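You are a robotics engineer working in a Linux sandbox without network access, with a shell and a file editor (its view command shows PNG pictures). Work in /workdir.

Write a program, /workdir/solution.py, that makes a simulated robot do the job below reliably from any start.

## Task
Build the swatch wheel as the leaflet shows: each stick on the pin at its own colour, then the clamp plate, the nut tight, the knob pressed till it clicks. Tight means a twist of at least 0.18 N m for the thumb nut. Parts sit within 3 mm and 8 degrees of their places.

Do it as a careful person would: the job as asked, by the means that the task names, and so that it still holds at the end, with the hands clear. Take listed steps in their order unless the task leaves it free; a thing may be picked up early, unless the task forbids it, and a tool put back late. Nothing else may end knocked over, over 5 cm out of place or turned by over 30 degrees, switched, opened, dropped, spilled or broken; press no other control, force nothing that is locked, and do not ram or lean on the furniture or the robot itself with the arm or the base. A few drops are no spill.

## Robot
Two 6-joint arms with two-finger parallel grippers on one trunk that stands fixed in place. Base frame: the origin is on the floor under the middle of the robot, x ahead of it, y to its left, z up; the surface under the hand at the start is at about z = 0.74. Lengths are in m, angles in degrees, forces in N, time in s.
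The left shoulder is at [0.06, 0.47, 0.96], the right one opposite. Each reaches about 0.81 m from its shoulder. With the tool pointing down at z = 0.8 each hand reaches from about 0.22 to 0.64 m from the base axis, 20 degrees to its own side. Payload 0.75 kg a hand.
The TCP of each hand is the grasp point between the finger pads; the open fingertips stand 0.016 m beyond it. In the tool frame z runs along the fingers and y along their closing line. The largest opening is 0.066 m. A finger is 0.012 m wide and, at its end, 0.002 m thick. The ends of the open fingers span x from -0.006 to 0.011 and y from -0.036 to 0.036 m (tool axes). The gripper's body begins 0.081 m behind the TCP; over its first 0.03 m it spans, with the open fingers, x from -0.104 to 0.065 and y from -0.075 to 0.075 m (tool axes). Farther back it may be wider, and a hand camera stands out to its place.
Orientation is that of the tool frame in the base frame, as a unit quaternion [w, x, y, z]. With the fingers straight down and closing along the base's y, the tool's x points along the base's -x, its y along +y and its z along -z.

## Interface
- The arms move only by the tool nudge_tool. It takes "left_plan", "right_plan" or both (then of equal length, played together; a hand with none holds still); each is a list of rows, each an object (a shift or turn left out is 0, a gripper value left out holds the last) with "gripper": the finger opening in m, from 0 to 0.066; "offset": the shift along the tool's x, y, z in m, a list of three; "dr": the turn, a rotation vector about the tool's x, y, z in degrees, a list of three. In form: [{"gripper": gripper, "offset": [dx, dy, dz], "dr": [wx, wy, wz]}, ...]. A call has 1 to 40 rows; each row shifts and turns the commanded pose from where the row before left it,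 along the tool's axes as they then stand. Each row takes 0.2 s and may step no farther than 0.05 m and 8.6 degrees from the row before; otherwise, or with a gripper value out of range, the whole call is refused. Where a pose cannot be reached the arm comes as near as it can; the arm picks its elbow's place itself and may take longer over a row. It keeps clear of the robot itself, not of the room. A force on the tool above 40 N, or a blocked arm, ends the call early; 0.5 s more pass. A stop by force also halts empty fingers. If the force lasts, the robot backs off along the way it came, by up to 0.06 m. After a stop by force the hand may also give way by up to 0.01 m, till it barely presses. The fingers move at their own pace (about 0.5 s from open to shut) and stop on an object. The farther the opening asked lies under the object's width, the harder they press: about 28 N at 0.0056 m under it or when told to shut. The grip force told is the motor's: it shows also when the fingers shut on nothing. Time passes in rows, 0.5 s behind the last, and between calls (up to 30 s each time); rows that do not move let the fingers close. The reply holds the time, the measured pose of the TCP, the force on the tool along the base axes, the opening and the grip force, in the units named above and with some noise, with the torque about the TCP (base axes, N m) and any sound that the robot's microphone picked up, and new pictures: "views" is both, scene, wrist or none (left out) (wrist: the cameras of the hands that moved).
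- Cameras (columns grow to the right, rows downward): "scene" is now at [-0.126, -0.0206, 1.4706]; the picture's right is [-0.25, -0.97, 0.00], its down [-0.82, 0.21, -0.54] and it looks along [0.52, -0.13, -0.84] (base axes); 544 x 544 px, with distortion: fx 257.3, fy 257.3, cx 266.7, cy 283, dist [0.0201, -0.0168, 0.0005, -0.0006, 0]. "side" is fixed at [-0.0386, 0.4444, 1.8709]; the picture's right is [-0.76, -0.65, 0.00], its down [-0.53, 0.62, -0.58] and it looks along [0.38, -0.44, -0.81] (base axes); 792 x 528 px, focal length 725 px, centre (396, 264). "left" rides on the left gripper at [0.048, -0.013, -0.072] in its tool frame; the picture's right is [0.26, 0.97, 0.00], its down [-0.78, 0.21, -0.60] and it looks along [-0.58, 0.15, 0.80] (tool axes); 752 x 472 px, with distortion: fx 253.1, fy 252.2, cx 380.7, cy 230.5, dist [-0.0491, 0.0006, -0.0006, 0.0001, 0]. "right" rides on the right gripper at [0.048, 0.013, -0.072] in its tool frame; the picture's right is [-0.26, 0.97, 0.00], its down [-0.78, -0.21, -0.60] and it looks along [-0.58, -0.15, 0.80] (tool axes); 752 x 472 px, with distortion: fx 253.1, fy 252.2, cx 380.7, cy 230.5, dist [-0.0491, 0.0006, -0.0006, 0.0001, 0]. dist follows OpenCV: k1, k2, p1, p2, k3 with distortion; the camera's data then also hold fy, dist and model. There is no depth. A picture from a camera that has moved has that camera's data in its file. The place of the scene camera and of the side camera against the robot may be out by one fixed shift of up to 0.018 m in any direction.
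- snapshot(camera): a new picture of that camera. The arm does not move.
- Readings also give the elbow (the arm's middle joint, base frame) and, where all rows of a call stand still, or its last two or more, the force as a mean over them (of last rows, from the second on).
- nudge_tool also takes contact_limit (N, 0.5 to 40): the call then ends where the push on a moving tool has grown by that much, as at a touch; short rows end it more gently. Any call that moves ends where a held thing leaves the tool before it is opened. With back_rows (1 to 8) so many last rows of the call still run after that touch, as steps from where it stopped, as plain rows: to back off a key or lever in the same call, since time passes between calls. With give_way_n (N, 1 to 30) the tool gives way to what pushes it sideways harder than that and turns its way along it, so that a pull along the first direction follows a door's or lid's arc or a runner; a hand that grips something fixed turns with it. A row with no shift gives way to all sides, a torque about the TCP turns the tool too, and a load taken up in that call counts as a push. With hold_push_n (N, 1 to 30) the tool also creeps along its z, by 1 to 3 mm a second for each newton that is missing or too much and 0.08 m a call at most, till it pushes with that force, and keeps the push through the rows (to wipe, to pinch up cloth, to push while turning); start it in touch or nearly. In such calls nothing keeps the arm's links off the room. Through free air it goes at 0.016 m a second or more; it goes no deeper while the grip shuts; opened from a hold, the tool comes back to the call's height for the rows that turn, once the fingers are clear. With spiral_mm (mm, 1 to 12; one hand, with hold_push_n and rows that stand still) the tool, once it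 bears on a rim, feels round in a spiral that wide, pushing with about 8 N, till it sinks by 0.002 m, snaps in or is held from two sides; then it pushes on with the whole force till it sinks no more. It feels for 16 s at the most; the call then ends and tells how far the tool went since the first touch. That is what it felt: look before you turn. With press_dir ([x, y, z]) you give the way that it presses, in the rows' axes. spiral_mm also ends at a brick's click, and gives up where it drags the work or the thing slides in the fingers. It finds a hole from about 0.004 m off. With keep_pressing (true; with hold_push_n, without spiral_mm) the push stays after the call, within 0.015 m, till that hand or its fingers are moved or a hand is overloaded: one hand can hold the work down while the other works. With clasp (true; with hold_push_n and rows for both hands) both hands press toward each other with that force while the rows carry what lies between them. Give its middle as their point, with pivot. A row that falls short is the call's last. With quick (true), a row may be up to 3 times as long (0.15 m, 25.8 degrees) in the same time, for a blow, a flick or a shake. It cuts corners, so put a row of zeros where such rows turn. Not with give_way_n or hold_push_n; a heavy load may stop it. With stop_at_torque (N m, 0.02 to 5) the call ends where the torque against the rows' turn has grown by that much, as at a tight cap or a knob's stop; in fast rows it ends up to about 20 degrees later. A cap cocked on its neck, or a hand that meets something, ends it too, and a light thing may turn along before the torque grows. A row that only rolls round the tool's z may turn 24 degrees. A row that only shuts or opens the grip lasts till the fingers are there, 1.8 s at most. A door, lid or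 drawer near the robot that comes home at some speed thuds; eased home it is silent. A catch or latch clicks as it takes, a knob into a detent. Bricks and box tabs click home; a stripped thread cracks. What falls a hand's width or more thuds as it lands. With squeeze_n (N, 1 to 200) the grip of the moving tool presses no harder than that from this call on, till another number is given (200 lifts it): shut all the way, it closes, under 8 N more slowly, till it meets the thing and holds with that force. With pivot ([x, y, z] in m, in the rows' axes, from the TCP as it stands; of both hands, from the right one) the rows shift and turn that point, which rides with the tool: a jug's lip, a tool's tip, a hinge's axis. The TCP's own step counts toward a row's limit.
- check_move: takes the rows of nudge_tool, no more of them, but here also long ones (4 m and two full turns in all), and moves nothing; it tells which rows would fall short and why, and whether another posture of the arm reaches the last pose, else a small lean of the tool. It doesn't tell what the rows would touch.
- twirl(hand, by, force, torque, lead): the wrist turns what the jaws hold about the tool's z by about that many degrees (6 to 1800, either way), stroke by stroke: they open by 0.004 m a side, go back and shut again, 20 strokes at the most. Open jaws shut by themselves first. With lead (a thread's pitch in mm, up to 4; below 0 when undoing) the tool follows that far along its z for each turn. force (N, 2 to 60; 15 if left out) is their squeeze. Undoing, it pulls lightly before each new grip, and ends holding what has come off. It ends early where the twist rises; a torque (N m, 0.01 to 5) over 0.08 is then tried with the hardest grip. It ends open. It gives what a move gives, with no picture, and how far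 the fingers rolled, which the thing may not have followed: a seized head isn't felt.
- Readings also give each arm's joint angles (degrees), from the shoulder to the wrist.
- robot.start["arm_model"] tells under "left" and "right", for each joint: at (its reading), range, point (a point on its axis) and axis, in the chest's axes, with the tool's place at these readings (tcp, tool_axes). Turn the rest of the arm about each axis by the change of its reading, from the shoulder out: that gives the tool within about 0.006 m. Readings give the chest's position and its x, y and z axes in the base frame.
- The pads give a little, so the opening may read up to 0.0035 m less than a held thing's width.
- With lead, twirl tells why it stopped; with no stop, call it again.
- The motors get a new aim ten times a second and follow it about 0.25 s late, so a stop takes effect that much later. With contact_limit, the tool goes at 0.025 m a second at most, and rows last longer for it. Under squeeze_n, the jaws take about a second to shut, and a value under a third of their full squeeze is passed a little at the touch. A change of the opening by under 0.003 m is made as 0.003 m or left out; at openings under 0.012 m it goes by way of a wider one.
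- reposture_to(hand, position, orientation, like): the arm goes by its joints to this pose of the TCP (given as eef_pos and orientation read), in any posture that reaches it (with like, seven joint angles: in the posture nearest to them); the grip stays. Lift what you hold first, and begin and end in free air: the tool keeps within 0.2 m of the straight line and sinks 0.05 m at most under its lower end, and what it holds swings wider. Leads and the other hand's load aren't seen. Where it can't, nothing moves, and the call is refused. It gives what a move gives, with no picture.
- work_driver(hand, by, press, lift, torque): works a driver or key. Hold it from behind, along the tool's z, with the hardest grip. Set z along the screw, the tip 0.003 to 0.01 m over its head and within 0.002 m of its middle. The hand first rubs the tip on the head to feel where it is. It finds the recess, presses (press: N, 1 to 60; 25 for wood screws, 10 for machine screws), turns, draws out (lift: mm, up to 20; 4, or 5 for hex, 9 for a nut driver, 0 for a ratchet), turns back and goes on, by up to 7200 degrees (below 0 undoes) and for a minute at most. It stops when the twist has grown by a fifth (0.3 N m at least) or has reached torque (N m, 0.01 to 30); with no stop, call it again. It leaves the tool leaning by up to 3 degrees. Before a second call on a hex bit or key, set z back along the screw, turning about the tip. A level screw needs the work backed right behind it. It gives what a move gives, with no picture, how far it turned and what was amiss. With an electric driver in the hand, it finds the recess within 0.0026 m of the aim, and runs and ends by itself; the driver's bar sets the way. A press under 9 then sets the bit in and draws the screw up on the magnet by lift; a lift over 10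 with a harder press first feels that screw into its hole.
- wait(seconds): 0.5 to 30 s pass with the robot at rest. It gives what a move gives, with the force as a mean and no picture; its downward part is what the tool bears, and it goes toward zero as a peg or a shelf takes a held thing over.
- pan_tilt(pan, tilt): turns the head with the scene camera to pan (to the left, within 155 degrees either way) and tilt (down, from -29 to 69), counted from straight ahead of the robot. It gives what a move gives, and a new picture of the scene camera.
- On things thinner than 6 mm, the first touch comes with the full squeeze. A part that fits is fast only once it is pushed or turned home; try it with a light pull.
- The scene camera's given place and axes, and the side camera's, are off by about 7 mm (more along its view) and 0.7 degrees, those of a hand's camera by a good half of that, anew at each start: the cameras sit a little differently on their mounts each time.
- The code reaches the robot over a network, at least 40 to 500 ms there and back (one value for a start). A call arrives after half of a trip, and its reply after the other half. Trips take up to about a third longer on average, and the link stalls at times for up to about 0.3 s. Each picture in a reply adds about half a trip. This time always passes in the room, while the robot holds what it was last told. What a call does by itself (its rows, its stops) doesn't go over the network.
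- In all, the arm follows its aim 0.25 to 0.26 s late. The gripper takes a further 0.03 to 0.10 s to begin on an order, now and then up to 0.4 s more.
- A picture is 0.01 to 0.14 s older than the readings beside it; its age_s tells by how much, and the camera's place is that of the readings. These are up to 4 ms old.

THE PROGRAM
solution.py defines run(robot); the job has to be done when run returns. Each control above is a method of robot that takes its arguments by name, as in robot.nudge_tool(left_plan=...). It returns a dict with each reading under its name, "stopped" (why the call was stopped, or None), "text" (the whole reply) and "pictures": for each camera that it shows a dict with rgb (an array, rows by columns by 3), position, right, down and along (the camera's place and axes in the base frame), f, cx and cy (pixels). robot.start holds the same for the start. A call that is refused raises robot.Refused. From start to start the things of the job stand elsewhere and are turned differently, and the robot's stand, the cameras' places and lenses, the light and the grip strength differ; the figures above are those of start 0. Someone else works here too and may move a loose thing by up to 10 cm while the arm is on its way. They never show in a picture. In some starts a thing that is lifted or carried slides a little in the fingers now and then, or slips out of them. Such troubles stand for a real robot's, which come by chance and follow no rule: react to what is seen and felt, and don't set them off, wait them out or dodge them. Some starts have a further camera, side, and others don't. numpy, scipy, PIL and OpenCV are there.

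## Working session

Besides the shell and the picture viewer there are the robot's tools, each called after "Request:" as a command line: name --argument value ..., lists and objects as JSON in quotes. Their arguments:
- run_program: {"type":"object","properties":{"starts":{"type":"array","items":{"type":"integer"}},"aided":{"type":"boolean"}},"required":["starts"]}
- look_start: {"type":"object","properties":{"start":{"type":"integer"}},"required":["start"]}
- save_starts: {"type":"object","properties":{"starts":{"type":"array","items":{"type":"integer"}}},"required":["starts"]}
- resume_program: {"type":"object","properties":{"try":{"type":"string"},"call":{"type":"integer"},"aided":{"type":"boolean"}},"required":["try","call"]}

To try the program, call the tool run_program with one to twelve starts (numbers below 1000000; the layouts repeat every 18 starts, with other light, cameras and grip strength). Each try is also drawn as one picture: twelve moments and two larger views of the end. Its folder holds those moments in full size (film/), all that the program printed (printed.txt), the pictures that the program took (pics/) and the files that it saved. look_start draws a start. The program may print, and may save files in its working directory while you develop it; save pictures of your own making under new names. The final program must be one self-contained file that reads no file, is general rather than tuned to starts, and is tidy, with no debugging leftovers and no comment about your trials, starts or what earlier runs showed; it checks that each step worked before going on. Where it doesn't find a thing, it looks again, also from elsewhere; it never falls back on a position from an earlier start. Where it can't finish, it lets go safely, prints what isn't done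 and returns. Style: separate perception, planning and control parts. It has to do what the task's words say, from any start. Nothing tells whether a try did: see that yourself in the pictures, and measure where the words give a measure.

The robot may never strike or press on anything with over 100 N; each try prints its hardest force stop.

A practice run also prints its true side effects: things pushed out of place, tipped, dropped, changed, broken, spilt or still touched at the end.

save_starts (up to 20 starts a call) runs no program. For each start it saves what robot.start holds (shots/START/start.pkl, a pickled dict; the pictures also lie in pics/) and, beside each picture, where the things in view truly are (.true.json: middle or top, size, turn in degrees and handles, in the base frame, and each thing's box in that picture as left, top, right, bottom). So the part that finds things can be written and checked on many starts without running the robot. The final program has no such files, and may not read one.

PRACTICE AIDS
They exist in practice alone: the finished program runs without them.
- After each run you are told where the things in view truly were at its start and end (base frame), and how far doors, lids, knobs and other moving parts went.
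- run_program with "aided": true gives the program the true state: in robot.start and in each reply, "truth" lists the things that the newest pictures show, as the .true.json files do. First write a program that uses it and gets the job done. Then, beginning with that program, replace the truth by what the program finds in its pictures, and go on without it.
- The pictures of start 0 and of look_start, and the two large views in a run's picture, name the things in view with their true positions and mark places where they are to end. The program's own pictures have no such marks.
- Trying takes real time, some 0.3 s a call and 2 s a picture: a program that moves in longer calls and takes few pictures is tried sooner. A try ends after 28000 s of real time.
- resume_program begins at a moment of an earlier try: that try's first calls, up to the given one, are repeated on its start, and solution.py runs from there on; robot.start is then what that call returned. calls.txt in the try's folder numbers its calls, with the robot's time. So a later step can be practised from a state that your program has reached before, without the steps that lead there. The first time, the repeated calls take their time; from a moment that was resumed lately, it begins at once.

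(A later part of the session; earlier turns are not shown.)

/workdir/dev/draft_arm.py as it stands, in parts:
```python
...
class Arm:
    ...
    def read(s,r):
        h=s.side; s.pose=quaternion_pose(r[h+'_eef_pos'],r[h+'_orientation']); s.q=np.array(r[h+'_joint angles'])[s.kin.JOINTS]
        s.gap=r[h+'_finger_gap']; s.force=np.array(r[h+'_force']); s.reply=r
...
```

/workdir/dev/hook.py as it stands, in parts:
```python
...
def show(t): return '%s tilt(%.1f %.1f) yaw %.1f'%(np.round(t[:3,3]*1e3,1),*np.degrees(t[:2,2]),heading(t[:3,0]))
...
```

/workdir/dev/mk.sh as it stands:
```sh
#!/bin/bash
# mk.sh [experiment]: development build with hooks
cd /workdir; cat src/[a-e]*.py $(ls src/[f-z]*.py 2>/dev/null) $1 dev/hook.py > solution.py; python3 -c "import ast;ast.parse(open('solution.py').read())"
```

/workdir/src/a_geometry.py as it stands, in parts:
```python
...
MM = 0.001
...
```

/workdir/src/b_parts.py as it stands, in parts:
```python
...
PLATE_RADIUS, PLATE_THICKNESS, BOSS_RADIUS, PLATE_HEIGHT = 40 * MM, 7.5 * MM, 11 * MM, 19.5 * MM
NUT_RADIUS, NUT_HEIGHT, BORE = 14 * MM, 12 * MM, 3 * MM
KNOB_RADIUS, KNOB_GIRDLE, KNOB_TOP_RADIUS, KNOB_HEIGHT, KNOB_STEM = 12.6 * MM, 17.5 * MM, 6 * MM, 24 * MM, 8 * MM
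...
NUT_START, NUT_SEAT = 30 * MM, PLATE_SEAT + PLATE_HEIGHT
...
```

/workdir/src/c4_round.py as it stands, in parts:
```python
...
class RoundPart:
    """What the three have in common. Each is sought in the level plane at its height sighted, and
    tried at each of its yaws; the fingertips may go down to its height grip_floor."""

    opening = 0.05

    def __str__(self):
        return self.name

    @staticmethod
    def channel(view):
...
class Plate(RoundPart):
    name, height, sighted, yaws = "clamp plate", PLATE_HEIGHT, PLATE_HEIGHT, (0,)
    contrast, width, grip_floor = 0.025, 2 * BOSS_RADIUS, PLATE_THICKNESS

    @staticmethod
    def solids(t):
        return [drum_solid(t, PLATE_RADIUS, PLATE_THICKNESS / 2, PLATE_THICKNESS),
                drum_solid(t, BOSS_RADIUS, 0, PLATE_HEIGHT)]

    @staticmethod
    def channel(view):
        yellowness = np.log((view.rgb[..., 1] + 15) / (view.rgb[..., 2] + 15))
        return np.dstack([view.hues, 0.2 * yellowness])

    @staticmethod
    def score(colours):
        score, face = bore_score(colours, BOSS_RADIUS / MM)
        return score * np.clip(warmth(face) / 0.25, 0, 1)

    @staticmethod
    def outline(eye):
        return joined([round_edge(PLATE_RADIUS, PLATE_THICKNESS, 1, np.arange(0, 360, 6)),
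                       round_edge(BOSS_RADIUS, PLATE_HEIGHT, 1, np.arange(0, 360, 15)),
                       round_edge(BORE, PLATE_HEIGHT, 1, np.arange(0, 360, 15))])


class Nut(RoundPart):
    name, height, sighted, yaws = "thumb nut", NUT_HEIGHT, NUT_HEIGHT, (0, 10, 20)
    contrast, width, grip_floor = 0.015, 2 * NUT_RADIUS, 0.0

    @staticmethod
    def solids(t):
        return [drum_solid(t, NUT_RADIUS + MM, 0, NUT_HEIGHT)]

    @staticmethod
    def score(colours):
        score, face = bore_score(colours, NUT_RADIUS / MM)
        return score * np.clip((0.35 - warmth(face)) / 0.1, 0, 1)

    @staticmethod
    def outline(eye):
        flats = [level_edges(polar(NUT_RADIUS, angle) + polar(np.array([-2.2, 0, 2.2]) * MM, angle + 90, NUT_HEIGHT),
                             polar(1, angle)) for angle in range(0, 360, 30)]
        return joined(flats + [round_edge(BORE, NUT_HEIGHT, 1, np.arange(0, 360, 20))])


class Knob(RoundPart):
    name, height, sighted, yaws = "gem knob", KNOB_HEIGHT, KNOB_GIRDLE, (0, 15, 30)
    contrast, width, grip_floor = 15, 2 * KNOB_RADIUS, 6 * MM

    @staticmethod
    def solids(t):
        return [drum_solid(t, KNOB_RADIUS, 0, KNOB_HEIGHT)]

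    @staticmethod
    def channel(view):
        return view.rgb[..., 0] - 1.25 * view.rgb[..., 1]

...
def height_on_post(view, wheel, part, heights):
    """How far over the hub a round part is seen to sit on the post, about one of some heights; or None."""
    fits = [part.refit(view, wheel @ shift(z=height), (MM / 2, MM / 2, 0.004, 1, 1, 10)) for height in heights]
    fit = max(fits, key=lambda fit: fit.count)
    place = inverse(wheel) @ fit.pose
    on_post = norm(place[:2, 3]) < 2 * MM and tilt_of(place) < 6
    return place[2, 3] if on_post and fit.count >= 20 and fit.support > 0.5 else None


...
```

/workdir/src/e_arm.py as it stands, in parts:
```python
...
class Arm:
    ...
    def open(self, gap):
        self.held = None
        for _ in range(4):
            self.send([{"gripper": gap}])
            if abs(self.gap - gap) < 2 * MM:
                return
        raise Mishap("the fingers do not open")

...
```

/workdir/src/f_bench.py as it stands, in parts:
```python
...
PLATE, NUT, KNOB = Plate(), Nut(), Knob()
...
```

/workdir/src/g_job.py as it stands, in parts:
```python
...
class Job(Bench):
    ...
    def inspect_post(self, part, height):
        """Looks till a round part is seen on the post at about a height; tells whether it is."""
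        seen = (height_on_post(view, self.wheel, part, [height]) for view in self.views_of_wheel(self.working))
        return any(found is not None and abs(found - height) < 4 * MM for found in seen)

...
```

```bash
cd /workdir && cat src/g_job.py dev/hook.py
```

```text
# ======================================================================================
# The job
# ======================================================================================

class Job(Bench):

    def __init__(self, robot):
        super().__init__(robot)
        self.tight = self.clicked = False

    def task(self, part):
        """The arm that is to fit a part, the part, and how it holds it or is going to."""
        if arm := self.holder(part):
            return arm, part, arm.hold
        arm = self.taker(part)
        return arm, part, expected_hold(part, grip_for(arm, part, self.lying[part]), self.lying[part])

    # ---- Threading a part onto its pin or the post

    def bring(self, part):
        """Fetches a part to above the wheel; gives the arm, and the part's pose on its peg's tip in the wheel's frame."""
        arm, _, hold = self.task(part)
        self.present_wheel([(arm, part, hold)])
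        if arm.held is not part:
            self.take(arm, part)
        for _ in range(4):
            self.present_wheel([(arm, part, arm.hold)])
            self.travel(arm, threading_pose(arm, self.wheel, part, arm.hold))
            view = arm.look()
            self.check_hold(arm, view)
            if self.see_wheel(arm, view) and (t := threading_pose(arm, self.wheel, part, arm.hold)) is not None:
                return arm, inverse(self.wheel) @ t @ arm.hold
        raise Mishap("the wheel does not stay under the hand")

    def over(self, arm, tip, height):
        return raised(self.wheel @ tip, height) @ inverse(arm.hold)

    def offset(self, arm, tip):
        """Where the held part's hole is seen to be from its peg's tip."""
        view = arm.look()
        self.check_hold(arm, view)
        if not self.see_wheel(arm, view):
            raise Mishap("the wheel has moved")
        return (arm.pose @ arm.hold - self.wheel @ tip)[:3, 3]

    def thread_pin(self, arm, tip):
        """Brings a stick's hole over its pin and lowers it, again and again till it is seen to be on."""
        clear = 3.5 * MM
        arm.arrive(self.over(arm, tip, clear), via=[self.over(arm, tip, 0.03)])
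        self.offset(arm, tip)
        for aside in SEEKING[:9]:
            hole, goal = arm.hold[:3, 3], displaced(self.over(arm, tip, 0), aside)
            if norm(arm.miss(goal, hole)[:2]) > 0.7 * MM:
                arm.settle(raised(goal, clear), 0.7 * MM, hole)
            arm.lower(raised(goal, -6 * MM), hole)
            offset = self.offset(arm, tip)
            if offset[2] < -3.2 * MM and norm(offset[:2]) < 1.8 * MM:
                return
            arm.rise(max(clear - offset[2], 5 * MM))
            arm.arrive(self.over(arm, tip, clear))
        raise Mishap(f"the {arm.held} does not go onto its pin")

    def thread_post(self, arm, tip):
        """Tries a round part on the post with a light touch, since it tips easily, till it slips on.

        The height at which it seems to touch shows how far the camera misjudges its distance.
        """
        arm.arrive(self.over(arm, tip, 6 * MM), via=[self.over(arm, tip, 0.03)])
        self.offset(arm, tip)
        touch = 1.2 * MM
        for aside in SEEKING:
            ray = (arm.pose @ arm.hold - arm.pose @ arm.mount)[:3, 3]
            hole, goal = arm.hold[:3, 3], displaced(self.over(arm, tip, 0), aside + ray * touch / ray[2])
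            arm.settle(raised(goal, 3.5 * MM), 0.6 * MM, hole)
            arm.feel_down(raised(goal, -6 * MM), hole)
            offset = self.offset(arm, tip)
            if offset[2] < min(touch - 3.2 * MM, -2 * MM) and norm(offset[:2]) < 2.5 * MM:
                return
            touch = (touch + 2 * np.clip(offset[2], -1.5 * MM, 3 * MM)) / 3
            arm.rise(max(6 * MM, 6 * MM - offset[2]))
        raise Mishap(f"the {arm.held} does not go onto the post")

    def let_go(self, arm):
        self.fitted.append(arm.held.name)
        arm.open(arm.held.width + 9 * MM)
        arm.rise(0.035)
        arm.open(WIDE_OPEN)

    # ---- Sticks

    def fit_stick(self, stick):
        if stick.name not in self.fitted:
            arm, tip = self.bring(stick)
            self.thread_pin(arm, tip)
            arm.ease_grip()
            arm.lower(self.over(arm, seat(stick.name), -MM), apply(arm.hold, (STICK_GRIP, 0, 0)), push=2 * MM)
            self.let_go(arm)
        if not self.inspect_sticks([stick]):
            raise Mishap(f"the {stick} is not on its pin")

    def inspect_sticks(self, sticks):
        """Looks till each stick is seen on its pin; the others count as loose again."""
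        for view in self.views_of_wheel(self.working):
            sticks = [stick for stick in sticks if not stick_is_seated(view, self.wheel, stick)]
            if not sticks:
                return True
        for stick in sticks:
            self.fitted.remove(stick.name)
            self.forget(stick, self.wheel[:3, 3])
        return False

    def fit_sticks(self):
        self.persist(lambda: self.present_wheel([self.task(stick) for stick in STICKS]))
        for arm in self.arms:
            self.persist(self.locate_wheel, arm)
        for _ in range(4):
            for stick in STICKS:
                if stick.name not in self.fitted:
                    self.persist(self.fit_stick, stick)
            if self.persist(self.inspect_sticks, STICKS):
                return
        raise Mishap("the sticks do not stay on their pins")

    # ---- Plate, nut and knob

    def inspect_post(self, part, height):
        """Looks till a round part is seen on the post at about a height; tells whether it is."""
        seen = (height_on_post(view, self.wheel, part, [height]) for view in self.views_of_wheel(self.working))
        return any(found is not None and abs(found - height) < 4 * MM for found in seen)

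    def is_on_post(self, part, height):
        """Brings the books up to date on a part that has left the hand, on purpose or by slipping out."""
        gone = part in self.hints and part not in self.lying and not self.holder(part)
        on_post = gone and self.inspect_post(part, height)
        self.fitted = [name for name in self.fitted if name != part.name] + [part.name] * on_post
        return on_post

    def put_on_post(self, part, rest):
        """Slides a part down the post to the height where it rests."""
        if self.is_on_post(part, rest):
            return
        arm, tip = self.bring(part)
        self.thread_post(arm, tip)
        for height in np.arange(rest - MM, POST_HEIGHT - 0.008, 0.011)[::-1]:
            if arm.lower(self.over(arm, tip, height - POST_HEIGHT), arm.hold[:3, 3], push=3 * MM) > 3 * MM:
                break
        self.let_go(arm)
        if not self.is_on_post(part, rest):
            self.forget(part, self.wheel[:3, 3])
            raise Mishap(f"the {part} is not down on the post")

    def upright_arm(self):
        """The arm for work on the post with the fingers straight down, and the wheel within its reach."""
        arm = max(self.arms, key=lambda arm: (room_for([(arm, NUT, NUT_HOLD)], self.wheel) > 0, arm is self.working))
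        self.present_wheel([(arm, NUT, NUT_HOLD)])
        return arm

    def reach_for_nut(self):
        """Brings an open hand straight down about the nut."""
        arm = self.upright_arm()
        self.travel(arm, turning_grip(arm, self.wheel, NUT_START))
        arm.arrive(raised(turning_grip(arm, self.wheel, NUT_START), 0.035), gap=WIDE_OPEN)
        view = arm.look()
        if not self.see_wheel(arm, view):
            raise Mishap("the wheel has moved")
        height = height_on_post(arm.as_now(view), self.wheel, NUT, (NUT_START, NUT_SEAT)) or NUT_START
        grip = turning_grip(arm, self.wheel, np.clip(height, NUT_SEAT, NUT_START))
        arm.settle(raised(grip, 0.016), 1.1 * MM, tries=4, gap=NUT.width + 0.012)
        arm.lower(grip, push=3 * MM)
        return arm

    @staticmethod
    def grip_nut(arm):
        """Winds the open hand back and takes a fresh grip; gives the twist that the wrist's own friction shows."""
        if arm.squeeze > 5:
            arm.open(NUT.width + 0.01)
        if arm.q[5] > 10 - STROKE / 2:
            arm.roll(-STROKE / 2 - arm.q[5])
        friction = np.clip(abs(arm.twist), 0.04, 0.1)
        arm.close()
        if not arm.grips(NUT.width):
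            raise Mishap("the fingers have lost the nut")
        return friction

    def run_nut_down(self, arm):
        """Turns the nut briskly, stroke by stroke, till it meets the plate."""
        friction = self.grip_nut(arm)
        for _ in range(20):
            if arm.roll(STROKE / 2 - arm.q[5], stop_at_torque=0.1):
                friction = self.grip_nut(arm)
                continue
            for _ in range(2):
                arm.roll(4)
                if arm.twist > friction + TIGHT / 2:
                    return friction
        raise Mishap("the nut does not come down")

    def draw_nut_tight(self, arm, friction):
        """Turns on by small steps till the twist is well over the one asked for; bears down to keep the wheel still."""
        for bearing, margin in ((5 * MM, 1.4), (7 * MM, 1.35), (9 * MM, 1.3), (11 * MM, 1.2)):
            arm.nudge(-UP * bearing)
            twists, tight = [], False
            while not tight and len(twists) < 16 and arm.q[5] < STROKE / 2 + 15:
                arm.roll(5)
                twists.append(arm.twist - friction)
                tight = sum(twists[-3:]) / 3 > margin * TIGHT or min(([0] + twists)[-2:]) > 1.7 * TIGHT
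                if twists[-1] < max(twists) - 0.17:
                    break
            arm.nudge(UP * bearing)
            if tight:
                return
            friction = self.grip_nut(arm)
        raise Mishap("the nut does not get tight")

    def tighten_nut(self):
        arm = self.reach_for_nut()
        self.draw_nut_tight(arm, self.run_nut_down(arm))
        arm.open(NUT.width + 0.01)
        arm.rise(0.04)
        arm.open(WIDE_OPEN)
        if not self.inspect_post(NUT, NUT_SEAT):
            raise Mishap("the nut is stiff, but not down on the plate")
        self.tight = True

    def press_with_fingertips(self):
        arm = self.upright_arm()
        self.travel(arm, pressing_pose(arm, self.wheel))
        arm.arrive(raised(pressing_pose(arm, self.wheel), 0.025), gap=WIDE_OPEN)
        if not self.see_wheel(arm):
            raise Mishap("the wheel has moved")
        arm.close()
        arm.settle(raised(pressing_pose(arm, self.wheel), 8 * MM), MM)
        arm.lower(raised(pressing_pose(arm, self.wheel), 2 * MM), push=MM)
        arm.press(35)
        arm.rise(0.025)
        arm.open(WIDE_OPEN)

    def fit_knob(self):
        """Presses the knob on while it is held; if the pads slide before it clicks, the fingertips do the rest."""
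        if not self.is_on_post(KNOB, KNOB_SEAT + MM):
            arm, tip = self.bring(KNOB)
            for each in self.arms:
                each.heard_click = False
            self.thread_post(arm, tip)
            arm.press(29)
            self.let_go(arm)
            if not self.is_on_post(KNOB, KNOB_SEAT + MM):
                self.forget(KNOB, self.wheel[:3, 3])
                raise Mishap("the knob is not on the post")
        if not any(arm.heard_click for arm in self.arms):
            self.press_with_fingertips()
        self.clicked = any(arm.heard_click for arm in self.arms)
        if not self.clicked:
            raise Mishap("the knob has not clicked")

    # ---- The whole

    def recover(self):
        """After a mishap: notes what has slipped out, and draws the working hand clear."""
        arm = self.working
        if arm is None:
            return
        if arm.held and not arm.grips(arm.held.width):
            self.forget(arm.held, arm.pose[:3, 3])
            arm.held = None
        if not arm.held:
            arm.open(float(np.clip(arm.gap + 8 * MM, 0.02, WIDE_OPEN)))
        if arm.pose[2, 3] < TRAVEL_HEIGHT - 0.02:
            arm.rise(0.03)

    def persist(self, step, *arguments, tries=6):
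        for left in reversed(range(tries)):
            try:
                return step(*arguments)
            except Mishap as mishap:
                if not left:
                    raise
                print(f"Trying again: {mishap}")
            with suppress(Mishap):
                self.recover()

    def build(self):
        self.persist(self.calibrate)
        self.persist(self.locate_wheel)
        self.fit_sticks()
        self.persist(self.put_on_post, PLATE, PLATE_SEAT)
        self.persist(self.put_on_post, NUT, NUT_START)
        self.persist(self.tighten_nut, tries=4)
        self.persist(self.fit_knob)

    def clear_hands(self):
        """Lays down what is still held, and parks both arms."""
        with suppress(Mishap):
            self.recover()
        for arm in self.arms:
            if arm.held:
                with suppress(Mishap):
                    self.persist(lambda: arm.held and self.set_down(arm), tries=3)
        if self.working:
            with suppress(Mishap):
                self.persist(self.working.fly, parking(self.working), tries=3)

    def undone(self):
        missing = [f"the {part} is not fitted" for part in PARTS if part.name not in self.fitted]
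        return missing + ["the nut is not tight"] * (not self.tight) + ["the knob has not clicked"] * (not self.clicked)


def run(robot):
    job = Job(robot)
    try:
        job.build()
    except Mishap as mishap:
        print(f"Stopping: {mishap}")
    job.clear_hands()
    print("Not done: " + "; ".join(job.undone()) if job.undone() else "The swatch wheel is built.")


# ---- development hooks
import pickle,time
np.set_printoptions(precision=4, suppress=True, linewidth=200)
FIRST=globals().get('FIRST',0); START={}
LOG=[]; TRUTH={}; JOB=[]; DEPTH=[0]
_call=Arm.call
def _logged(self,name,**kw):
    r=_call(self,name,**kw)
    keep={k:v for k,v in r.items() if k!='pictures'}
    for t in r.get('truth',[]): TRUTH[t['name']]=t
    j=JOB[0] if JOB else None
    LOG.append(dict(n=FIRST+len(LOG)+1,S=None if LOG else START,name=name,side=self.side,kw=kw,r=keep,pose=self.pose,reading=self.reading,mount=self.mount,gain=self.gain,gap=self.gap,skew=self.skew.copy(),q=self.q,hold=self.hold,held=self.held and self.held.name,
        wheel=j and j.wheel,fitted=j and list(j.fitted),state=j and pickle.dumps(_state(j))))
    if name!='snapshot':
        qa=self.kin.solve(self.aim,self.q); h=self.side
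        extra=[l for l in r['text'].split('\n') if not l.startswith(('clock','left_','right_','chest','head pan','left joints','right joints','truth'))]
        print('  [%d %.0f] %s %s'%(FIRST+len(LOG),r['clock'],h[0],name[:6] if name!='nudge_tool' else len(kw.get(h+'_plan',[]))),np.round(self.pose[:3,3]*1e3,1),'e',None if qa is None or name=='reposture_to' else np.round(qa-self.q,1),'q',np.round(self.q).astype(int),'F',r[h+'_force'],'g %.1f %.0f tw %.2f'%(self.gap*1e3,self.squeeze,self.twist),*extra)
    else: print('  [%d] picture'%(FIRST+len(LOG)))
    return r
Arm.call=_logged
def _state(j):
    return dict(arms=[{k:(v.name if k=='held' and v else v) for k,v in vars(a).items() if k not in('robot','kin')} for a in j.arms],working=j.working and j.working.side,seen=j.wheel_known,
        wheel=j.wheel,fitted=j.fitted,lying={p.name:t for p,t in j.lying.items()},hints={p.name:t for p,t in j.hints.items()})
def restore(j,blob):
    s=pickle.loads(blob); P={p.name:p for p in PARTS}; A={a.side:a for a in j.arms}
    for a,d in zip(j.arms,s['arms']): vars(a).update(d); a.held=P.get(a.held)
    j.working=A.get(s['working']); j.wheel_known=s['seen']; j.wheel=s['wheel']; j.fitted=s['fitted']; j.lying={P[n]:t for n,t in s['lying'].items()}; j.hints={P[n]:t for n,t in s['hints'].items()}
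def resumed(robot):
    import base64,zlib
    blob,S=pickle.loads(zlib.decompress(base64.b64decode(BLOB))); START.update(S)
    j=Job.__new__(Job); j.robot=robot; j.arms=[Arm.__new__(Arm) for _ in range(2)]
    for a,s in zip(j.arms,('left','right')): a.robot=robot; a.side=s; a.kin=Kinematics(S,s)
    j.tight=j.clicked=False
    for a in j.arms: a.heard_click=False
    restore(j,blob); JOB[:]=[j]; return j
def truth(arm,*names):
    r=arm.call('snapshot',camera=arm.side)
    for t in r.get('truth',[]):
        if any(n in t['name'] for n in names): print('      TRUE',t['name'],t['centre'],'yaw',t['yaw'],'tilt',t['tilt'],t.get('foot_top_z'))
def show(t): return '%s tilt(%.1f %.1f) yaw %.1f'%(np.round(t[:3,3]*1e3,1),*np.degrees(t[:2,2]),heading(t[:3,0]))
def showfit(f): return None if f is None else '%s s%.2f n%d'%(show(f.pose),f.support,f.count)
def _fmt(x):
    if isinstance(x,Fit): return showfit(x)
    if isinstance(x,np.ndarray): return show(x) if x.shape==(4,4) else str(np.round(x*1e3,1))
    return getattr(x,'name',getattr(x,'side',None)) or (str(x) if isinstance(x,(bool,np.bool_,str,float,type(None))) else '')
def _trace(owner,name,entry=False):
    f=owner[name] if isinstance(owner,dict) else getattr(owner,name,None)
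    if f is None: return
    def g(*a,**k):
        tag=' '.join(filter(None,[name]+[_fmt(x) for x in a if not isinstance(x,(float,)) and not(isinstance(x,np.ndarray) and x.ndim==2)]))
        if entry: print('#',tag)
        r=f(*a,**k)
        if not entry and (r is not None or name!='find'): print('   ',tag,'->',_fmt(r))
        return r
    if isinstance(owner,dict): owner[name]=g
    else: setattr(owner,name,g)
for n in('find_wheel','held_pose','stick_is_seated'): _trace(globals(),n)
for c in(Stick,RoundPart): _trace(c,'find')
for n in('offset',): _trace(Job,n)
_trace(globals(),'height_on_post')
for n in('fit_stick','move_wheel','locate_wheel','take','thread_pin','thread_post','press_with_fingertips','inspect_sticks','recover','set_down','put_on_post','tighten_nut','fit_knob','press_knob','reach_for_nut','run_nut_down','draw_nut_tight','start_knob'): _trace(Job,n,True)
_init=Job.__init__
def _jinit(self,robot): _init(self,robot); JOB[:]=[self]; START.update({k:robot.start[k] for k in('arm_model','chest axes','chest position')})
Job.__init__=_jinit
_run=run
def run(robot):
    try: _run(robot)
    finally:
        pickle.dump(LOG,open('log.pkl','wb')); print('cpu %.0f'%time.process_time()); print(' \n'*700)
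```

```bash
cd /workdir && cat dev/ed.py && python3 - <<'E'
import re
p='src/c4_round.py'; s=open(p).read()
s=s.replace('''    contrast, width, grip_floor = 0.025, 2 * BOSS_RADIUS, PLATE_THICKNESS
''','''    contrast, support, width, grip_floor = 0.025, 0.45, 2 * BOSS_RADIUS, PLATE_THICKNESS
''')
s=s.replace('''    contrast, width, grip_floor = 0.015, 2 * NUT_RADIUS, 0.0
''','''    contrast, support, width, grip_floor = 0.015, 0.62, 2 * NUT_RADIUS, 0.0
''')
s=s.replace('''    contrast, width, grip_floor = 15, 2 * KNOB_RADIUS, 6 * MM
''','''    contrast, support, width, grip_floor = 15, 0.45, 2 * KNOB_RADIUS, 6 * MM
''')
s=s.replace("fit.count >= 20 and fit.support > 0.5 else None","fit.count >= 20 and fit.support > part.support else None")
s=s.replace('''    tried at each of its yaws; the fingertips may go down to its height grip_floor."""''','''    tried at each of its yaws; on the post, the share support of its outline has to show. The
    fingertips may go down to its height grip_floor."""''')
open(p,'w').write(s)
p='src/g_job.py'; s=open(p).read()
s=s.replace("self.inspect_post(NUT, NUT_SEAT)","self.inspect_post(NUT, NUT_SEAT + MM)")
open(p,'w').write(s)
E
dev/mk.sh && awk 'length>120{print FILENAME": "FNR}' src/*.py
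```

```text
def sub(p,old,new):
    p='/workdir/'+p; s=open(p).read(); assert old in s,(p,old[:50]); open(p,'w').write(s.replace(old,new))
def cut(p,a,b,new):
    p='/workdir/'+p; s=open(p).read(); i=s.index(a); j=s.index(b,i) if b else len(s); open(p,'w').write(s[:i]+new+s[j:])
src/d_kinematics.py: 175
src/g_job.py: 23
```

Request:
run_program --starts '[1,2,3,5,6,8]' --aided true

```text
start 1: the program ran to its end; ended at 698 s after 350 calls; force stops 0; side effects: none; picture: runs/020_start1/film.png
truly, at the start (base frame, m): swatch wheel base middle [0.586, 0.042, 0.784], turned 93.0 degrees; swatch stick middle [0.501, -0.264, 0.759], turned -176.0 degrees; swatch stick middle [0.497, 0.298, 0.759], turned -176.0 degrees; swatch stick middle [0.497, -0.194, 0.759], turned -176.0 degrees; swatch stick middle [0.502, 0.228, 0.759], turned -176.0 degrees; swatch stick middle [0.505, -0.333, 0.759], turned -176.0 degrees; swatch stick middle [0.495, 0.333, 0.759], turned -176.0 degrees; swatch stick middle [0.499, -0.229, 0.759], turned -176.0 degrees; swatch stick middle [0.505, 0.194, 0.759], turned -176.0 degrees; swatch stick middle [0.503, -0.298, 0.759], turned -176.0 degrees; swatch stick middle [0.5, 0.263, 0.759], turned -176.0 degrees; clamp plate middle [0.627, 0.237, 0.756], turned -85.0 degrees; thumb nut middle [0.623, -0.181, 0.752], turned 0.0 degrees; gem knob middle [0.59, -0.322, 0.758], turned 81.0 degrees; left swatch board middle [0.549, 0.267, 0.748], turned -86.0 degrees; right swatch board middle [0.55, -0.26, 0.748], turned -86.0 degrees
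truly, at the end (base frame, m): swatch wheel base middle [0.586, 0.042, 0.784], turned 93.0 degrees; swatch stick middle [0.501, -0.264, 0.759], turned -176.0 degrees; swatch stick middle [0.497, 0.298, 0.759], turned -176.0 degrees; swatch stick middle [0.497, -0.194, 0.759], turned -176.0 degrees; swatch stick middle [0.502, 0.228, 0.759], turned -176.0 degrees; swatch stick middle [0.505, -0.333, 0.759], turned -176.0 degrees; swatch stick middle [0.495, 0.333, 0.759], turned -176.0 degrees; swatch stick middle [0.499, -0.229, 0.759], turned -176.0 degrees; swatch stick middle [0.505, 0.194, 0.759], turned -176.0 degrees; swatch stick middle [0.503, -0.298, 0.759], turned -176.0 degrees; swatch stick middle [0.5, 0.263, 0.759], turned -176.0 degrees; clamp plate middle [0.627, 0.237, 0.756], turned -85.0 degrees; thumb nut middle [0.623, -0.181, 0.752], turned 0.0 degrees; gem knob middle [0.59, -0.322, 0.758], turned 81.0 degrees; left swatch board middle [0.549, 0.267, 0.748], turned -86.0 degrees; right swatch board middle [0.55, -0.26, 0.748], turned -86.0 degrees
] l 5 [574.2  54.  869.4] e [-0.2 -3.1  0.1  0.6 -0.2 -0.1] q [ 28  54  52  49  54 -74] F [19.6, -11.5, -2.5] g 50.0 0 tw -0.02
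  [347 694] l repost [553.7  78.4 910.7] e None q [37 44 55  7 57 -4] F [16.5, -11.8, 0.0] g 50.0 0 tw 0.01
  [348] picture
    find_wheel False -> [587.8  45.9 788.5] tilt(0.0 -0.0) yaw -177.0 s0.95 n303
Stopping: the wheel cannot be brought within reach
# recover
  [349 695] l 1 [552.3  79.  909.1] e [ 0.1 -3.1  0.1  0.  -0.3  0.3] q [37 44 55  7 57 -4] F [17.0, -11.2, 0.2] g 58.0 0 tw 0.04
  [350 698] l repost [352.6 460.3 900.4] e None q [ -2  -5 128   7  55  -6] F [10.2, 0.1, -0.7] g 58.0 0 tw -0.06
Not done: the red stick is not fitted; the orange stick is not fitted; the yellow stick is not fitted; the green stick is not fitted; the teal stick is not fitted; the blue stick is not fitted; the purple stick is not fitted; the pink stick is not fitted; the brown stick is not fitted; the black stick is not fitted; the clamp plate is not fitted; the thumb nut is not fitted; the gem knob is not fitted; the nut is not tight; the knob has not clicked
cpu 318

start 2: the program ran to its end; ended at 1021 s after 603 calls; force stops 2, the hardest at 45 N; side effects: none; picture: runs/020_start2/film.png
truly, at the start (base frame, m): swatch wheel base middle [0.567, 0.048, 0.784], turned -90.0 degrees; swatch stick middle [0.521, -0.208, 0.759], turned 176.0 degrees; swatch stick middle [0.513, 0.371, 0.759], turned -168.0 degrees; swatch stick middle [0.526, -0.138, 0.759], turned 176.0 degrees; swatch stick middle [0.528, 0.303, 0.759], turned -168.0 degrees; swatch stick middle [0.517, -0.278, 0.759], turned 176.0 degrees; swatch stick middle [0.506, 0.405, 0.759], turned -168.0 degrees; swatch stick middle [0.523, -0.173, 0.759], turned 176.0 degrees; swatch stick middle [0.535, 0.268, 0.759], turned -168.0 degrees; swatch stick middle [0.519, -0.243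, 0.759], turned 176.0 degrees; swatch stick middle [0.52, 0.337, 0.759], turned -168.0 degrees; clamp plate middle [0.619, 0.384, 0.756], turned 109.0 degrees; thumb nut middle [0.622, -0.131, 0.752], turned -138.0 degrees; gem knob middle [0.598, -0.282, 0.758], turned -59.0 degrees; left swatch board middle [0.569, 0.347, 0.748], turned -78.0 degrees; right swatch board middle [0.571, -0.211, 0.748], turned -94.0 degrees
truly, at the end (base frame, m): swatch wheel base middle [0.295, 0.008, 0.784], turned -143.0 degrees; swatch stick middle [0.337, -0.047, 0.786], turned -54.0 degrees; swatch stick middle [0.296, -0.061, 0.786], turned -89.0 degrees; swatch stick middle [0.255, -0.048, 0.786], turned -126.0 degrees; swatch stick middle [0.229, -0.014, 0.786], turned -162.0 degrees; swatch stick middle [0.229, 0.028, 0.786], turned 164.0 degrees; swatch stick middle [0.254, 0.063, 0.786], turned 127.0 degrees; swatch stick middle [0.295, 0.078, 0.786], turned 90.0 degrees; swatch stick middle [0.335, 0.065, 0.786], turned 55.0 degrees; swatch stick middle [0.361, 0.031, 0.786], turned 19.0 degrees; swatch stick middle [0.362, -0.013, 0.786], turned -17.0 degrees; clamp plate middle [0.296, 0.008, 0.797], turned 31.0 degrees; thumb nut middle [0.295, 0.008, 0.812], turned -162.0 degrees; gem knob middle [0.295, 0.008, 0.833], turned -17.0 degrees; left swatch board middle [0.569, 0.347, 0.748], turned -78.0 degrees; right swatch board middle [0.571, -0.212, 0.748], turned -94.0 degrees
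er the stop); the commanded pose is now the measured one
Trying again: stopped in row 2 (right hand): the force on the tool passed its limit at 45 N (the readings are from after the stop); the commanded pose is now the measured one
# recover
  [599 1015] r 1 [297.3  18.4 859.6] e [-0.   0.1 -0.2  0.   0.1 -0.2] q [65 43 63 -3 72  2] F [-2.1, -5.5, 0.0] g 20.0 0 tw -0.01 stops so far: 2, the hardest at 45 N
# fit_knob
  [600] picture
    find_wheel True -> [294.3  13.1 780.3] tilt(-0.0 0.0) yaw -52.4 s0.86 n154
    height_on_post gem knob -> 0.03815988731668585
# recover
  [601 1016] r 1 [297.5  18.9 859.6] e [ 0.   0.1 -0.3 -0.1  0.4  0.1] q [65 43 63 -3 72  2] F [2.8, 7.2, 2.4] g 28.1 0 tw 0.00 stops so far: 2, the hardest at 45 N
  [602 1018] r 4 [297.8  20.5 884.3] e [ 0.  -1.4 -1.1  0.1  0.7 -0.4] q [65 41 62 -3 74  2] F [-0.7, -1.3, -6.1] g 28.1 0 tw -0.04 stops so far: 2, the hardest at 45 N
  [603 1020] r repost [ 353.6 -459.6  901.5] e None q [  4  -5 127  -3  55   6] F [10.4, 1.4, -1.4] g 28.1 0 tw 0.01 stops so far: 2, the hardest at 45 N
The swatch wheel is built.
cpu 74

start 3: the program ran to its end; ended at 749 s after 361 calls; force stops 0; side effects: none; picture: runs/020_start3/film.png
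truly, at the start (base frame, m): swatch wheel base middle [0.575, -0.033, 0.784], turned -161.0 degrees; swatch stick middle [0.495, -0.26, 0.759], turned -180.0 degrees; swatch stick middle [0.496, 0.295, 0.759], turned -180.0 degrees; swatch stick middle [0.495, -0.19, 0.759], turned -180.0 degrees; swatch stick middle [0.496, 0.225, 0.759], turned -180.0 degrees; swatch stick middle [0.495, -0.33, 0.759], turned -180.0 degrees; swatch stick middle [0.496, 0.33, 0.759], turned -180.0 degrees; swatch stick middle [0.495, -0.225, 0.759], turned -180.0 degrees; swatch stick middle [0.496, 0.19, 0.759], turned -180.0 degrees; swatch stick middle [0.495, -0.295, 0.759], turned -180.0 degrees; swatch stick middle [0.496, 0.26, 0.759], turned -180.0 degrees; clamp plate middle [0.627, 0.213, 0.756], turned 150.0 degrees; thumb nut middle [0.625, -0.202, 0.752], turned 57.0 degrees; gem knob middle [0.534, -0.435, 0.752], turned -95.0 degrees
truly, at the end (base frame, m): swatch wheel base middle [0.575, -0.033, 0.784], turned -161.0 degrees; swatch stick middle [0.495, -0.26, 0.759], turned -180.0 degrees; swatch stick middle [0.496, 0.295, 0.759], turned -180.0 degrees; swatch stick middle [0.495, -0.19, 0.759], turned -180.0 degrees; swatch stick middle [0.496, 0.225, 0.759], turned -180.0 degrees; swatch stick middle [0.495, -0.33, 0.759], turned -180.0 degrees; swatch stick middle [0.496, 0.33, 0.759], turned -180.0 degrees; swatch stick middle [0.495, -0.225, 0.759], turned -180.0 degrees; swatch stick middle [0.496, 0.19, 0.759], turned -180.0 degrees; swatch stick middle [0.495, -0.295, 0.759], turned -180.0 degrees; swatch stick middle [0.496, 0.26, 0.759], turned -180.0 degrees; clamp plate middle [0.627, 0.213, 0.756], turned 150.0 degrees; thumb nut middle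 [0.625, -0.202, 0.752], turned 57.0 degrees; gem knob middle [0.534, -0.435, 0.752], turned -95.0 degrees; left swatch board middle [0.545, 0.26, 0.748], turned -90.0 degrees; right swatch board middle [0.545, -0.26, 0.748], turned -90.0 degrees
742] r 5 [570.1 -52.  870.3] e [-0.1 -2.8 -0.3  0.3 -0.2  0.3] q [ 29  55  50  48  56 -71] F [18.0, 10.3, -2.7] g 50.0 0 tw 0.06
  [358 744] r repost [541.9 -77.4 904.9] e None q [37 43 56  8 59 -4] F [12.8, 9.1, -0.6] g 50.0 0 tw 0.01
  [359] picture
    find_wheel False -> [580.7 -42.6 785.8] tilt(-0.0 -0.0) yaw -72.9 s0.98 n309
Stopping: the wheel cannot be brought within reach
# recover
  [360 746] r 1 [541.6 -77.8 904.8] e [ 0.1 -2.9 -0.1 -0.3  0.1  0.3] q [37 43 56  8 59 -4] F [8.7, 6.6, -2.9] g 58.0 0 tw -0.01
  [361 748] r repost [ 352.4 -460.2  900.1] e None q [ -2  -3 126   7  58  -6] F [9.1, 0.1, -1.0] g 58.0 0 tw 0.00
Not done: the red stick is not fitted; the orange stick is not fitted; the yellow stick is not fitted; the green stick is not fitted; the teal stick is not fitted; the blue stick is not fitted; the purple stick is not fitted; the pink stick is not fitted; the brown stick is not fitted; the black stick is not fitted; the clamp plate is not fitted; the thumb nut is not fitted; the gem knob is not fitted; the nut is not tight; the knob has not clicked
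cpu 312

start 5: the program ran to its end; ended at 1059 s after 797 calls; force stops 3, the hardest at 54 N; side effects: none; picture: runs/020_start5/film.png
truly, at the start (base frame, m): swatch wheel base middle [0.574, 0.028, 0.784], turned 126.0 degrees; swatch stick middle [0.495, -0.26, 0.759], turned 180.0 degrees; swatch stick middle [0.499, 0.297, 0.759], turned -177.0 degrees; swatch stick middle [0.495, -0.19, 0.759], turned 180.0 degrees; swatch stick middle [0.503, 0.227, 0.759], turned -177.0 degrees; swatch stick middle [0.495, -0.33, 0.759], turned 180.0 degrees; swatch stick middle [0.497, 0.332, 0.759], turned -177.0 degrees; swatch stick middle [0.495, -0.225, 0.759], turned 180.0 degrees; swatch stick middle [0.505, 0.192, 0.759], turned -177.0 degrees; swatch stick middle [0.495, -0.295, 0.759], turned 180.0 degrees; swatch stick middle [0.501, 0.262, 0.759], turned -177.0 degrees; clamp plate middle [0.605, 0.268, 0.756], turned -87.0 degrees; thumb nut middle [0.6, -0.22, 0.752], turned -90.0 degrees; gem knob middle [0.553, -0.406, 0.752], turned 64.0 degrees; left swatch board middle [0.55, 0.265, 0.748], turned -87.0 degrees; right swatch board middle [0.545, -0.26, 0.748], turned -90.0 degrees
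truly, at the end (base frame, m): swatch wheel base middle [0.309, 0.041, 0.784], turned 118.0 degrees; swatch stick middle [0.248, 0.009, 0.786], turned -152.0 degrees; swatch stick middle [0.24, 0.052, 0.786], turned 172.0 degrees; swatch stick middle [0.259, 0.09, 0.786], turned 135.0 degrees; swatch stick middle [0.297, 0.109, 0.786], turned 100.0 degrees; swatch stick middle [0.339, 0.103, 0.786], turned 64.0 degrees; swatch stick middle [0.37, 0.073, 0.786], turned 28.0 degrees; swatch stick middle [0.377, 0.031, 0.786], turned -8.0 degrees; swatch stick middle [0.359, -0.008, 0.786], turned -44.0 degrees; swatch stick middle [0.32, -0.027, 0.786], turned -80.0 degrees; swatch stick middle [0.278, -0.021, 0.786], turned -116.0 degrees; clamp plate middle [0.309, 0.041, 0.797], turned -137.0 degrees; thumb nut middle [0.309, 0.041, 0.812], turned -107.0 degrees; gem knob middle [0.309, 0.041, 0.833], turned 121.0 degrees; right swatch board middle [0.545, -0.26, 0.748], turned -90.0 degrees; left swatch board middle [0.55, 0.264, 0.748], turned -87.0 degrees
25 tw 0.06 stops so far: 3, the hardest at 54 N
  [792 1052] r 2 [316.5  44.4 858.5] e [ 0.2  2.5  0.4 -0.  -2.3  0.4] q [65 54 42 -5 85  2] F [-3.2, -6.0, 36.1] g 0.0 24 tw 0.01 stops so far: 3, the hardest at 54 N
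  [793 1053] r 1 [316.3  44.8 859. ] e [-0.  -1.7  0.2 -0.  -0.4 -0. ] q [65 54 41 -5 85  2] F [-5.6, -12.6, -1.7] g 0.0 24 tw 0.00 heard: snap stops so far: 3, the hardest at 54 N
  [794 1054] r 4 [316.4  45.5 884.9] e [-0.  -2.9 -0.  -0.  -0.2  0.2] q [65 54 37 -5 90  2] F [7.7, 17.0, -0.3] g 0.0 24 tw 0.00 stops so far: 3, the hardest at 54 N
  [795 1055] r 1 [316.9  44.6 886.4] e [ 0.1 -2.4 -0.7 -0.   0.1  0.2] q [65 54 37 -5 90  2] F [-2.3, -4.3, -5.0] g 66.0 0 tw -0.03 stops so far: 3, the hardest at 54 N
# recover
  [796 1056] r 1 [317.   44.6 887.1] e [ 0.1 -2.4 -0.6 -0.  -0.   0.2] q [65 54 37 -5 90  2] F [-1.8, -5.3, -4.1] g 66.0 0 tw -0.02 stops so far: 3, the hardest at 54 N
  [797 1058] r repost [ 353.6 -459.7  902.3] e None q [  6  -3 126  -6  58   9] F [8.3, 1.8, -1.9] g 66.0 0 tw 0.00 stops so far: 3, the hardest at 54 N
The swatch wheel is built.
cpu 71

start 6: the program ran to its end; ended at 1019 s after 718 calls; force stops 0; side effects: none; picture: runs/020_start6/film.png
truly, at the start (base frame, m): swatch wheel base middle [0.572, -0.036, 0.784], turned 63.0 degrees; swatch stick middle [0.495, -0.31, 0.759], turned 180.0 degrees; swatch stick middle [0.49, 0.24, 0.759], turned -160.0 degrees; swatch stick middle [0.495, -0.24, 0.759], turned 180.0 degrees; swatch stick middle [0.514, 0.174, 0.759], turned -160.0 degrees; swatch stick middle [0.495, -0.38, 0.759], turned 180.0 degrees; swatch stick middle [0.478, 0.273, 0.759], turned -160.0 degrees; swatch stick middle [0.495, -0.275, 0.759], turned 180.0 degrees; swatch stick middle [0.526, 0.141, 0.759], turned -160.0 degrees; swatch stick middle [0.495, -0.345, 0.759], turned 180.0 degrees; swatch stick middle [0.502, 0.207, 0.759], turned -160.0 degrees; clamp plate middle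 [0.6, 0.243, 0.756], turned -70.0 degrees; thumb nut middle [0.6, -0.27, 0.752], turned -90.0 degrees; gem knob middle [0.525, -0.45, 0.752], turned -110.0 degrees; left swatch board middle [0.548, 0.224, 0.748], turned -70.0 degrees; right swatch board middle [0.545, -0.31, 0.748], turned -90.0 degrees
truly, at the end (base frame, m): swatch wheel base middle [0.308, 0.004, 0.784], turned 76.0 degrees; swatch stick middle [0.241, 0.021, 0.786], turned 166.0 degrees; swatch stick middle [0.264, 0.058, 0.786], turned 130.0 degrees; swatch stick middle [0.303, 0.074, 0.786], turned 95.0 degrees; swatch stick middle [0.344, 0.063, 0.786], turned 59.0 degrees; swatch stick middle [0.372, 0.031, 0.786], turned 22.0 degrees; swatch stick middle [0.375, -0.012, 0.786], turned -14.0 degrees; swatch stick middle [0.353, -0.048, 0.786], turned -50.0 degrees; swatch stick middle [0.313, -0.064, 0.786], turned -85.0 degrees; swatch stick middle [0.272, -0.054, 0.786], turned -121.0 degrees; swatch stick middle [0.243, -0.021, 0.786], turned -158.0 degrees; clamp plate middle [0.307, 0.005, 0.797], turned -126.0 degrees; thumb nut middle [0.308, 0.004, 0.812], turned -105.0 degrees; gem knob middle [0.341, 0.067, 0.798], turned -35.0 degrees; right swatch board middle [0.545, -0.314, 0.748], turned -91.0 degrees; left swatch board middle [0.548, 0.224, 0.748], turned -70.0 degrees
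. 746.] -> [216.7  19.1 735.8] tilt(-0.1 -0.2) yaw 0.0 s0.66 n21
# take left gem knob
  [712 1010] l repost [216.1  19.4 874.8] e None q [73 31 82 -5 69  4] F [-3.3, 10.3, -0.5] g 65.9 0 tw -0.01
  [713 1011] l 8 [224.   17.3 828.2] e [0. 0. 0. 0. 0. 0.] q [72 35 83 -6 63  3] F [0.0, -1.7, 3.2] g 65.9 0 tw 0.01 left hand out of reach, approached as far as the arm can: row 3 (row 3: the arm would meet the robot's body; short by 0.013 m and 0.0 degrees)
  [714] picture
Stopping: the gem knob is not where it was
# recover
  [715 1014] l 1 [224.1  17.2 827.8] e [ 0.   0.  -0.2 -0.   0.3  0. ] q [72 35 84 -6 62  3] F [0.2, -1.9, 4.1] g 65.9 0 tw 0.03
  [716 1016] l 4 [224.2  14.2 859.2] e [ 0.  -2.7 -0.2  0.2  0.2 -0.2] q [72 33 81 -6 67  3] F [-0.6, 0.0, -6.3] g 65.9 0 tw 0.00
  [717 1017] l 4 [225.1  12.7 877.4] e [ 0.1 -2.4 -0.6  0.3  0.4 -0.1] q [72 31 80 -5 69  2] F [0.2, 0.5, -6.6] g 65.9 0 tw 0.01
  [718 1019] l repost [350.8 458.  898.9] e None q [  5  -3 127  -5  57   8] F [8.9, -0.8, -1.1] g 65.9 0 tw -0.06
Not done: the gem knob is not fitted; the knob has not clicked
cpu 146

start 8: the program ran to its end; ended at 969 s after 654 calls; force stops 0; side effects: none; picture: runs/020_start8/film.png
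truly, at the start (base frame, m): swatch wheel base middle [0.572, -0.006, 0.784], turned -98.0 degrees; swatch stick middle [0.517, -0.257, 0.759], turned -175.0 degrees; swatch stick middle [0.496, 0.295, 0.759], turned -180.0 degrees; swatch stick middle [0.51, -0.188, 0.759], turned -175.0 degrees; swatch stick middle [0.496, 0.225, 0.759], turned -180.0 degrees; swatch stick middle [0.523, -0.327, 0.759], turned -175.0 degrees; swatch stick middle [0.496, 0.33, 0.759], turned -180.0 degrees; swatch stick middle [0.514, -0.223, 0.759], turned -175.0 degrees; swatch stick middle [0.496, 0.19, 0.759], turned -180.0 degrees; swatch stick middle [0.52, -0.292, 0.759], turned -175.0 degrees; swatch stick middle [0.496, 0.26, 0.759], turned -180.0 degrees; clamp plate middle [0.61, 0.219, 0.756], turned -176.0 degrees; thumb nut middle [0.589, -0.189, 0.752], turned -163.0 degrees; gem knob middle [0.6, -0.323, 0.758], turned -94.0 degrees; right swatch board middle [0.566, -0.253, 0.748], turned -85.0 degrees; left swatch board middle [0.545, 0.26, 0.748], turned -90.0 degrees
truly, at the end (base frame, m): swatch wheel base middle [0.31, -0.001, 0.784], turned -137.0 degrees; swatch stick middle [0.357, -0.051, 0.786], turned -46.0 degrees; swatch stick middle [0.319, -0.07, 0.786], turned -83.0 degrees; swatch stick middle [0.277, -0.062, 0.786], turned -119.0 degrees; swatch stick middle [0.247, -0.031, 0.786], turned -154.0 degrees; swatch stick middle [0.242, 0.012, 0.786], turned 170.0 degrees; swatch stick middle [0.262, 0.049, 0.786], turned 134.0 degrees; swatch stick middle [0.3, 0.068, 0.786], turned 98.0 degrees; swatch stick middle [0.342, 0.06, 0.786], turned 62.0 degrees; swatch stick middle [0.372, 0.029, 0.786], turned 25.0 degrees; swatch stick middle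 [0.377, -0.013, 0.786], turned -10.0 degrees; clamp plate middle [0.309, -0.001, 0.797], turned 108.0 degrees; thumb nut middle [0.31, -0.001, 0.812], turned 148.0 degrees; gem knob middle [0.31, -0.001, 0.833], turned -47.0 degrees; left swatch board middle [0.545, 0.26, 0.748], turned -90.0 degrees; right swatch board middle [0.566, -0.253, 0.748], turned -85.0 degrees
0.03
  [647 960] r 2 [312.   -5.1 840.8] e [ 0.1  0.4  0.7  0.3 -0.6 -0. ] q [61 43 66  1 72 -1] F [1.3, 3.1, 15.2] g 21.8 32 tw 0.02 heard: snap
  [648 961] r 1 [312.1  -5.1 840.7] e [ 0.  -1.5 -0.3 -0.   0.  -0.1] q [61 43 66  1 72 -1] F [0.3, 1.9, 2.9] g 21.8 33 tw 0.05
  [649 962] r 1 [312.2  -5.2 840.7] e [ 0.  -1.5 -0.3 -0.   0.  -0.1] q [61 43 66  1 72 -1] F [1.4, 2.0, -1.3] g 34.8 0 tw -0.01
  [650 964] r 5 [311.4  -6.7 873.3] e [-0.  -2.8 -0.8  0.  -0.1  0.2] q [61 41 64  1 77 -1] F [0.4, -1.7, -5.6] g 34.8 0 tw 0.01
  [651 965] r 1 [311.9  -7.  873.5] e [ 0.1 -2.8 -0.8  0.  -0.1  0.3] q [61 41 64  1 77 -1] F [-1.6, -2.1, -5.3] g 65.8 0 tw 0.00
  [652] picture
    find_wheel True -> [311.8  -6.4 784.6] tilt(0.0 0.0) yaw -44.9 s0.86 n170
    height_on_post gem knob -> 0.036589816405449005
# recover
  [653 966] r 1 [311.9  -6.9 873.5] e [ 0.1 -2.8 -0.8  0.  -0.2  0.3] q [61 41 64  1 77 -1] F [-0.5, -1.2, -5.7] g 65.8 0 tw -0.01
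  [654 968] r repost [ 352.1 -458.7  900.2] e None q [  1  -3 126   2  58   0] F [9.8, 1.2, -0.6] g 65.8 0 tw 0.04
The swatch wheel is built.
cpu 100
```

```bash
cd /workdir && ls runs | tail -7 && for s in 1 2 3 5 6 8; do echo "== $s"; grep -n -E "Trying again|Stopping|Not done" runs/020_start$s/printed.txt | cut -c1-170; done
```

```text
019_start7
020_start1
020_start2
020_start3
020_start5
020_start6
020_start8
== 1
123:Trying again: the wheel cannot be brought within reach
216:Trying again: the wheel cannot be brought within reach
309:Trying again: the wheel cannot be brought within reach
402:Trying again: the wheel cannot be brought within reach
495:Trying again: the wheel cannot be brought within reach
588:Stopping: the wheel cannot be brought within reach
592:Not done: the red stick is not fitted; the orange stick is not fitted; the yellow stick is not fitted; the green stick is not fitted; the teal stick is not fitted; th
== 2
659:Trying again: stopped in row 1 (left hand): the force on the tool passed its limit at 40 N (the readings are from after the stop); the commanded pose is now the measu
880:Trying again: stopped in row 2 (right hand): the force on the tool passed its limit at 45 N (the readings are from after the stop); the commanded pose is now the meas
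== 3
135:Trying again: the wheel cannot be brought within reach
228:Trying again: the wheel cannot be brought within reach
321:Trying again: the wheel cannot be brought within reach
414:Trying again: the wheel cannot be brought within reach
507:Trying again: the wheel cannot be brought within reach
600:Stopping: the wheel cannot be brought within reach
604:Not done: the red stick is not fitted; the orange stick is not fitted; the yellow stick is not fitted; the green stick is not fitted; the teal stick is not fitted; th
== 5
343:Trying again: the wheel does not stay under the hand
389:Trying again: the teal stick is not on its pin
406:Trying again: stopped in row 1 (left hand): the force on the tool passed its limit at 54 N (the readings are from after the stop); the commanded pose is now the measu
421:Trying again: stopped in row 1 (left hand): the force on the tool passed its limit at 54 N (the readings are from after the stop); the commanded pose is now the measu
434:Trying again: stopped in row 1 (left hand): the force on the tool passed its limit at 53 N (the readings are from after the stop); the commanded pose is now the measu
1104:Trying again: the knob has not clicked
1144:Trying again: the knob has not clicked
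== 6
219:Trying again: the wheel has moved
245:Trying again: the wheel has moved
270:Trying again: the wheel has moved
976:Trying again: the knob is not on the post
1003:Trying again: the gem knob is not where it was
1036:Trying again: the gem knob is not where it was
1065:Trying again: the gem knob is not where it was
1093:Trying again: the gem knob is not where it was
1124:Stopping: the gem knob is not where it was
1130:Not done: the gem knob is not fitted; the knob has not clicked
== 8
753:Trying again: the gem knob is not where it was
807:Trying again: the gem knob is not where it was
840:Trying again: the gem knob is not where it was
869:Trying again: the gem knob is not where it was
```

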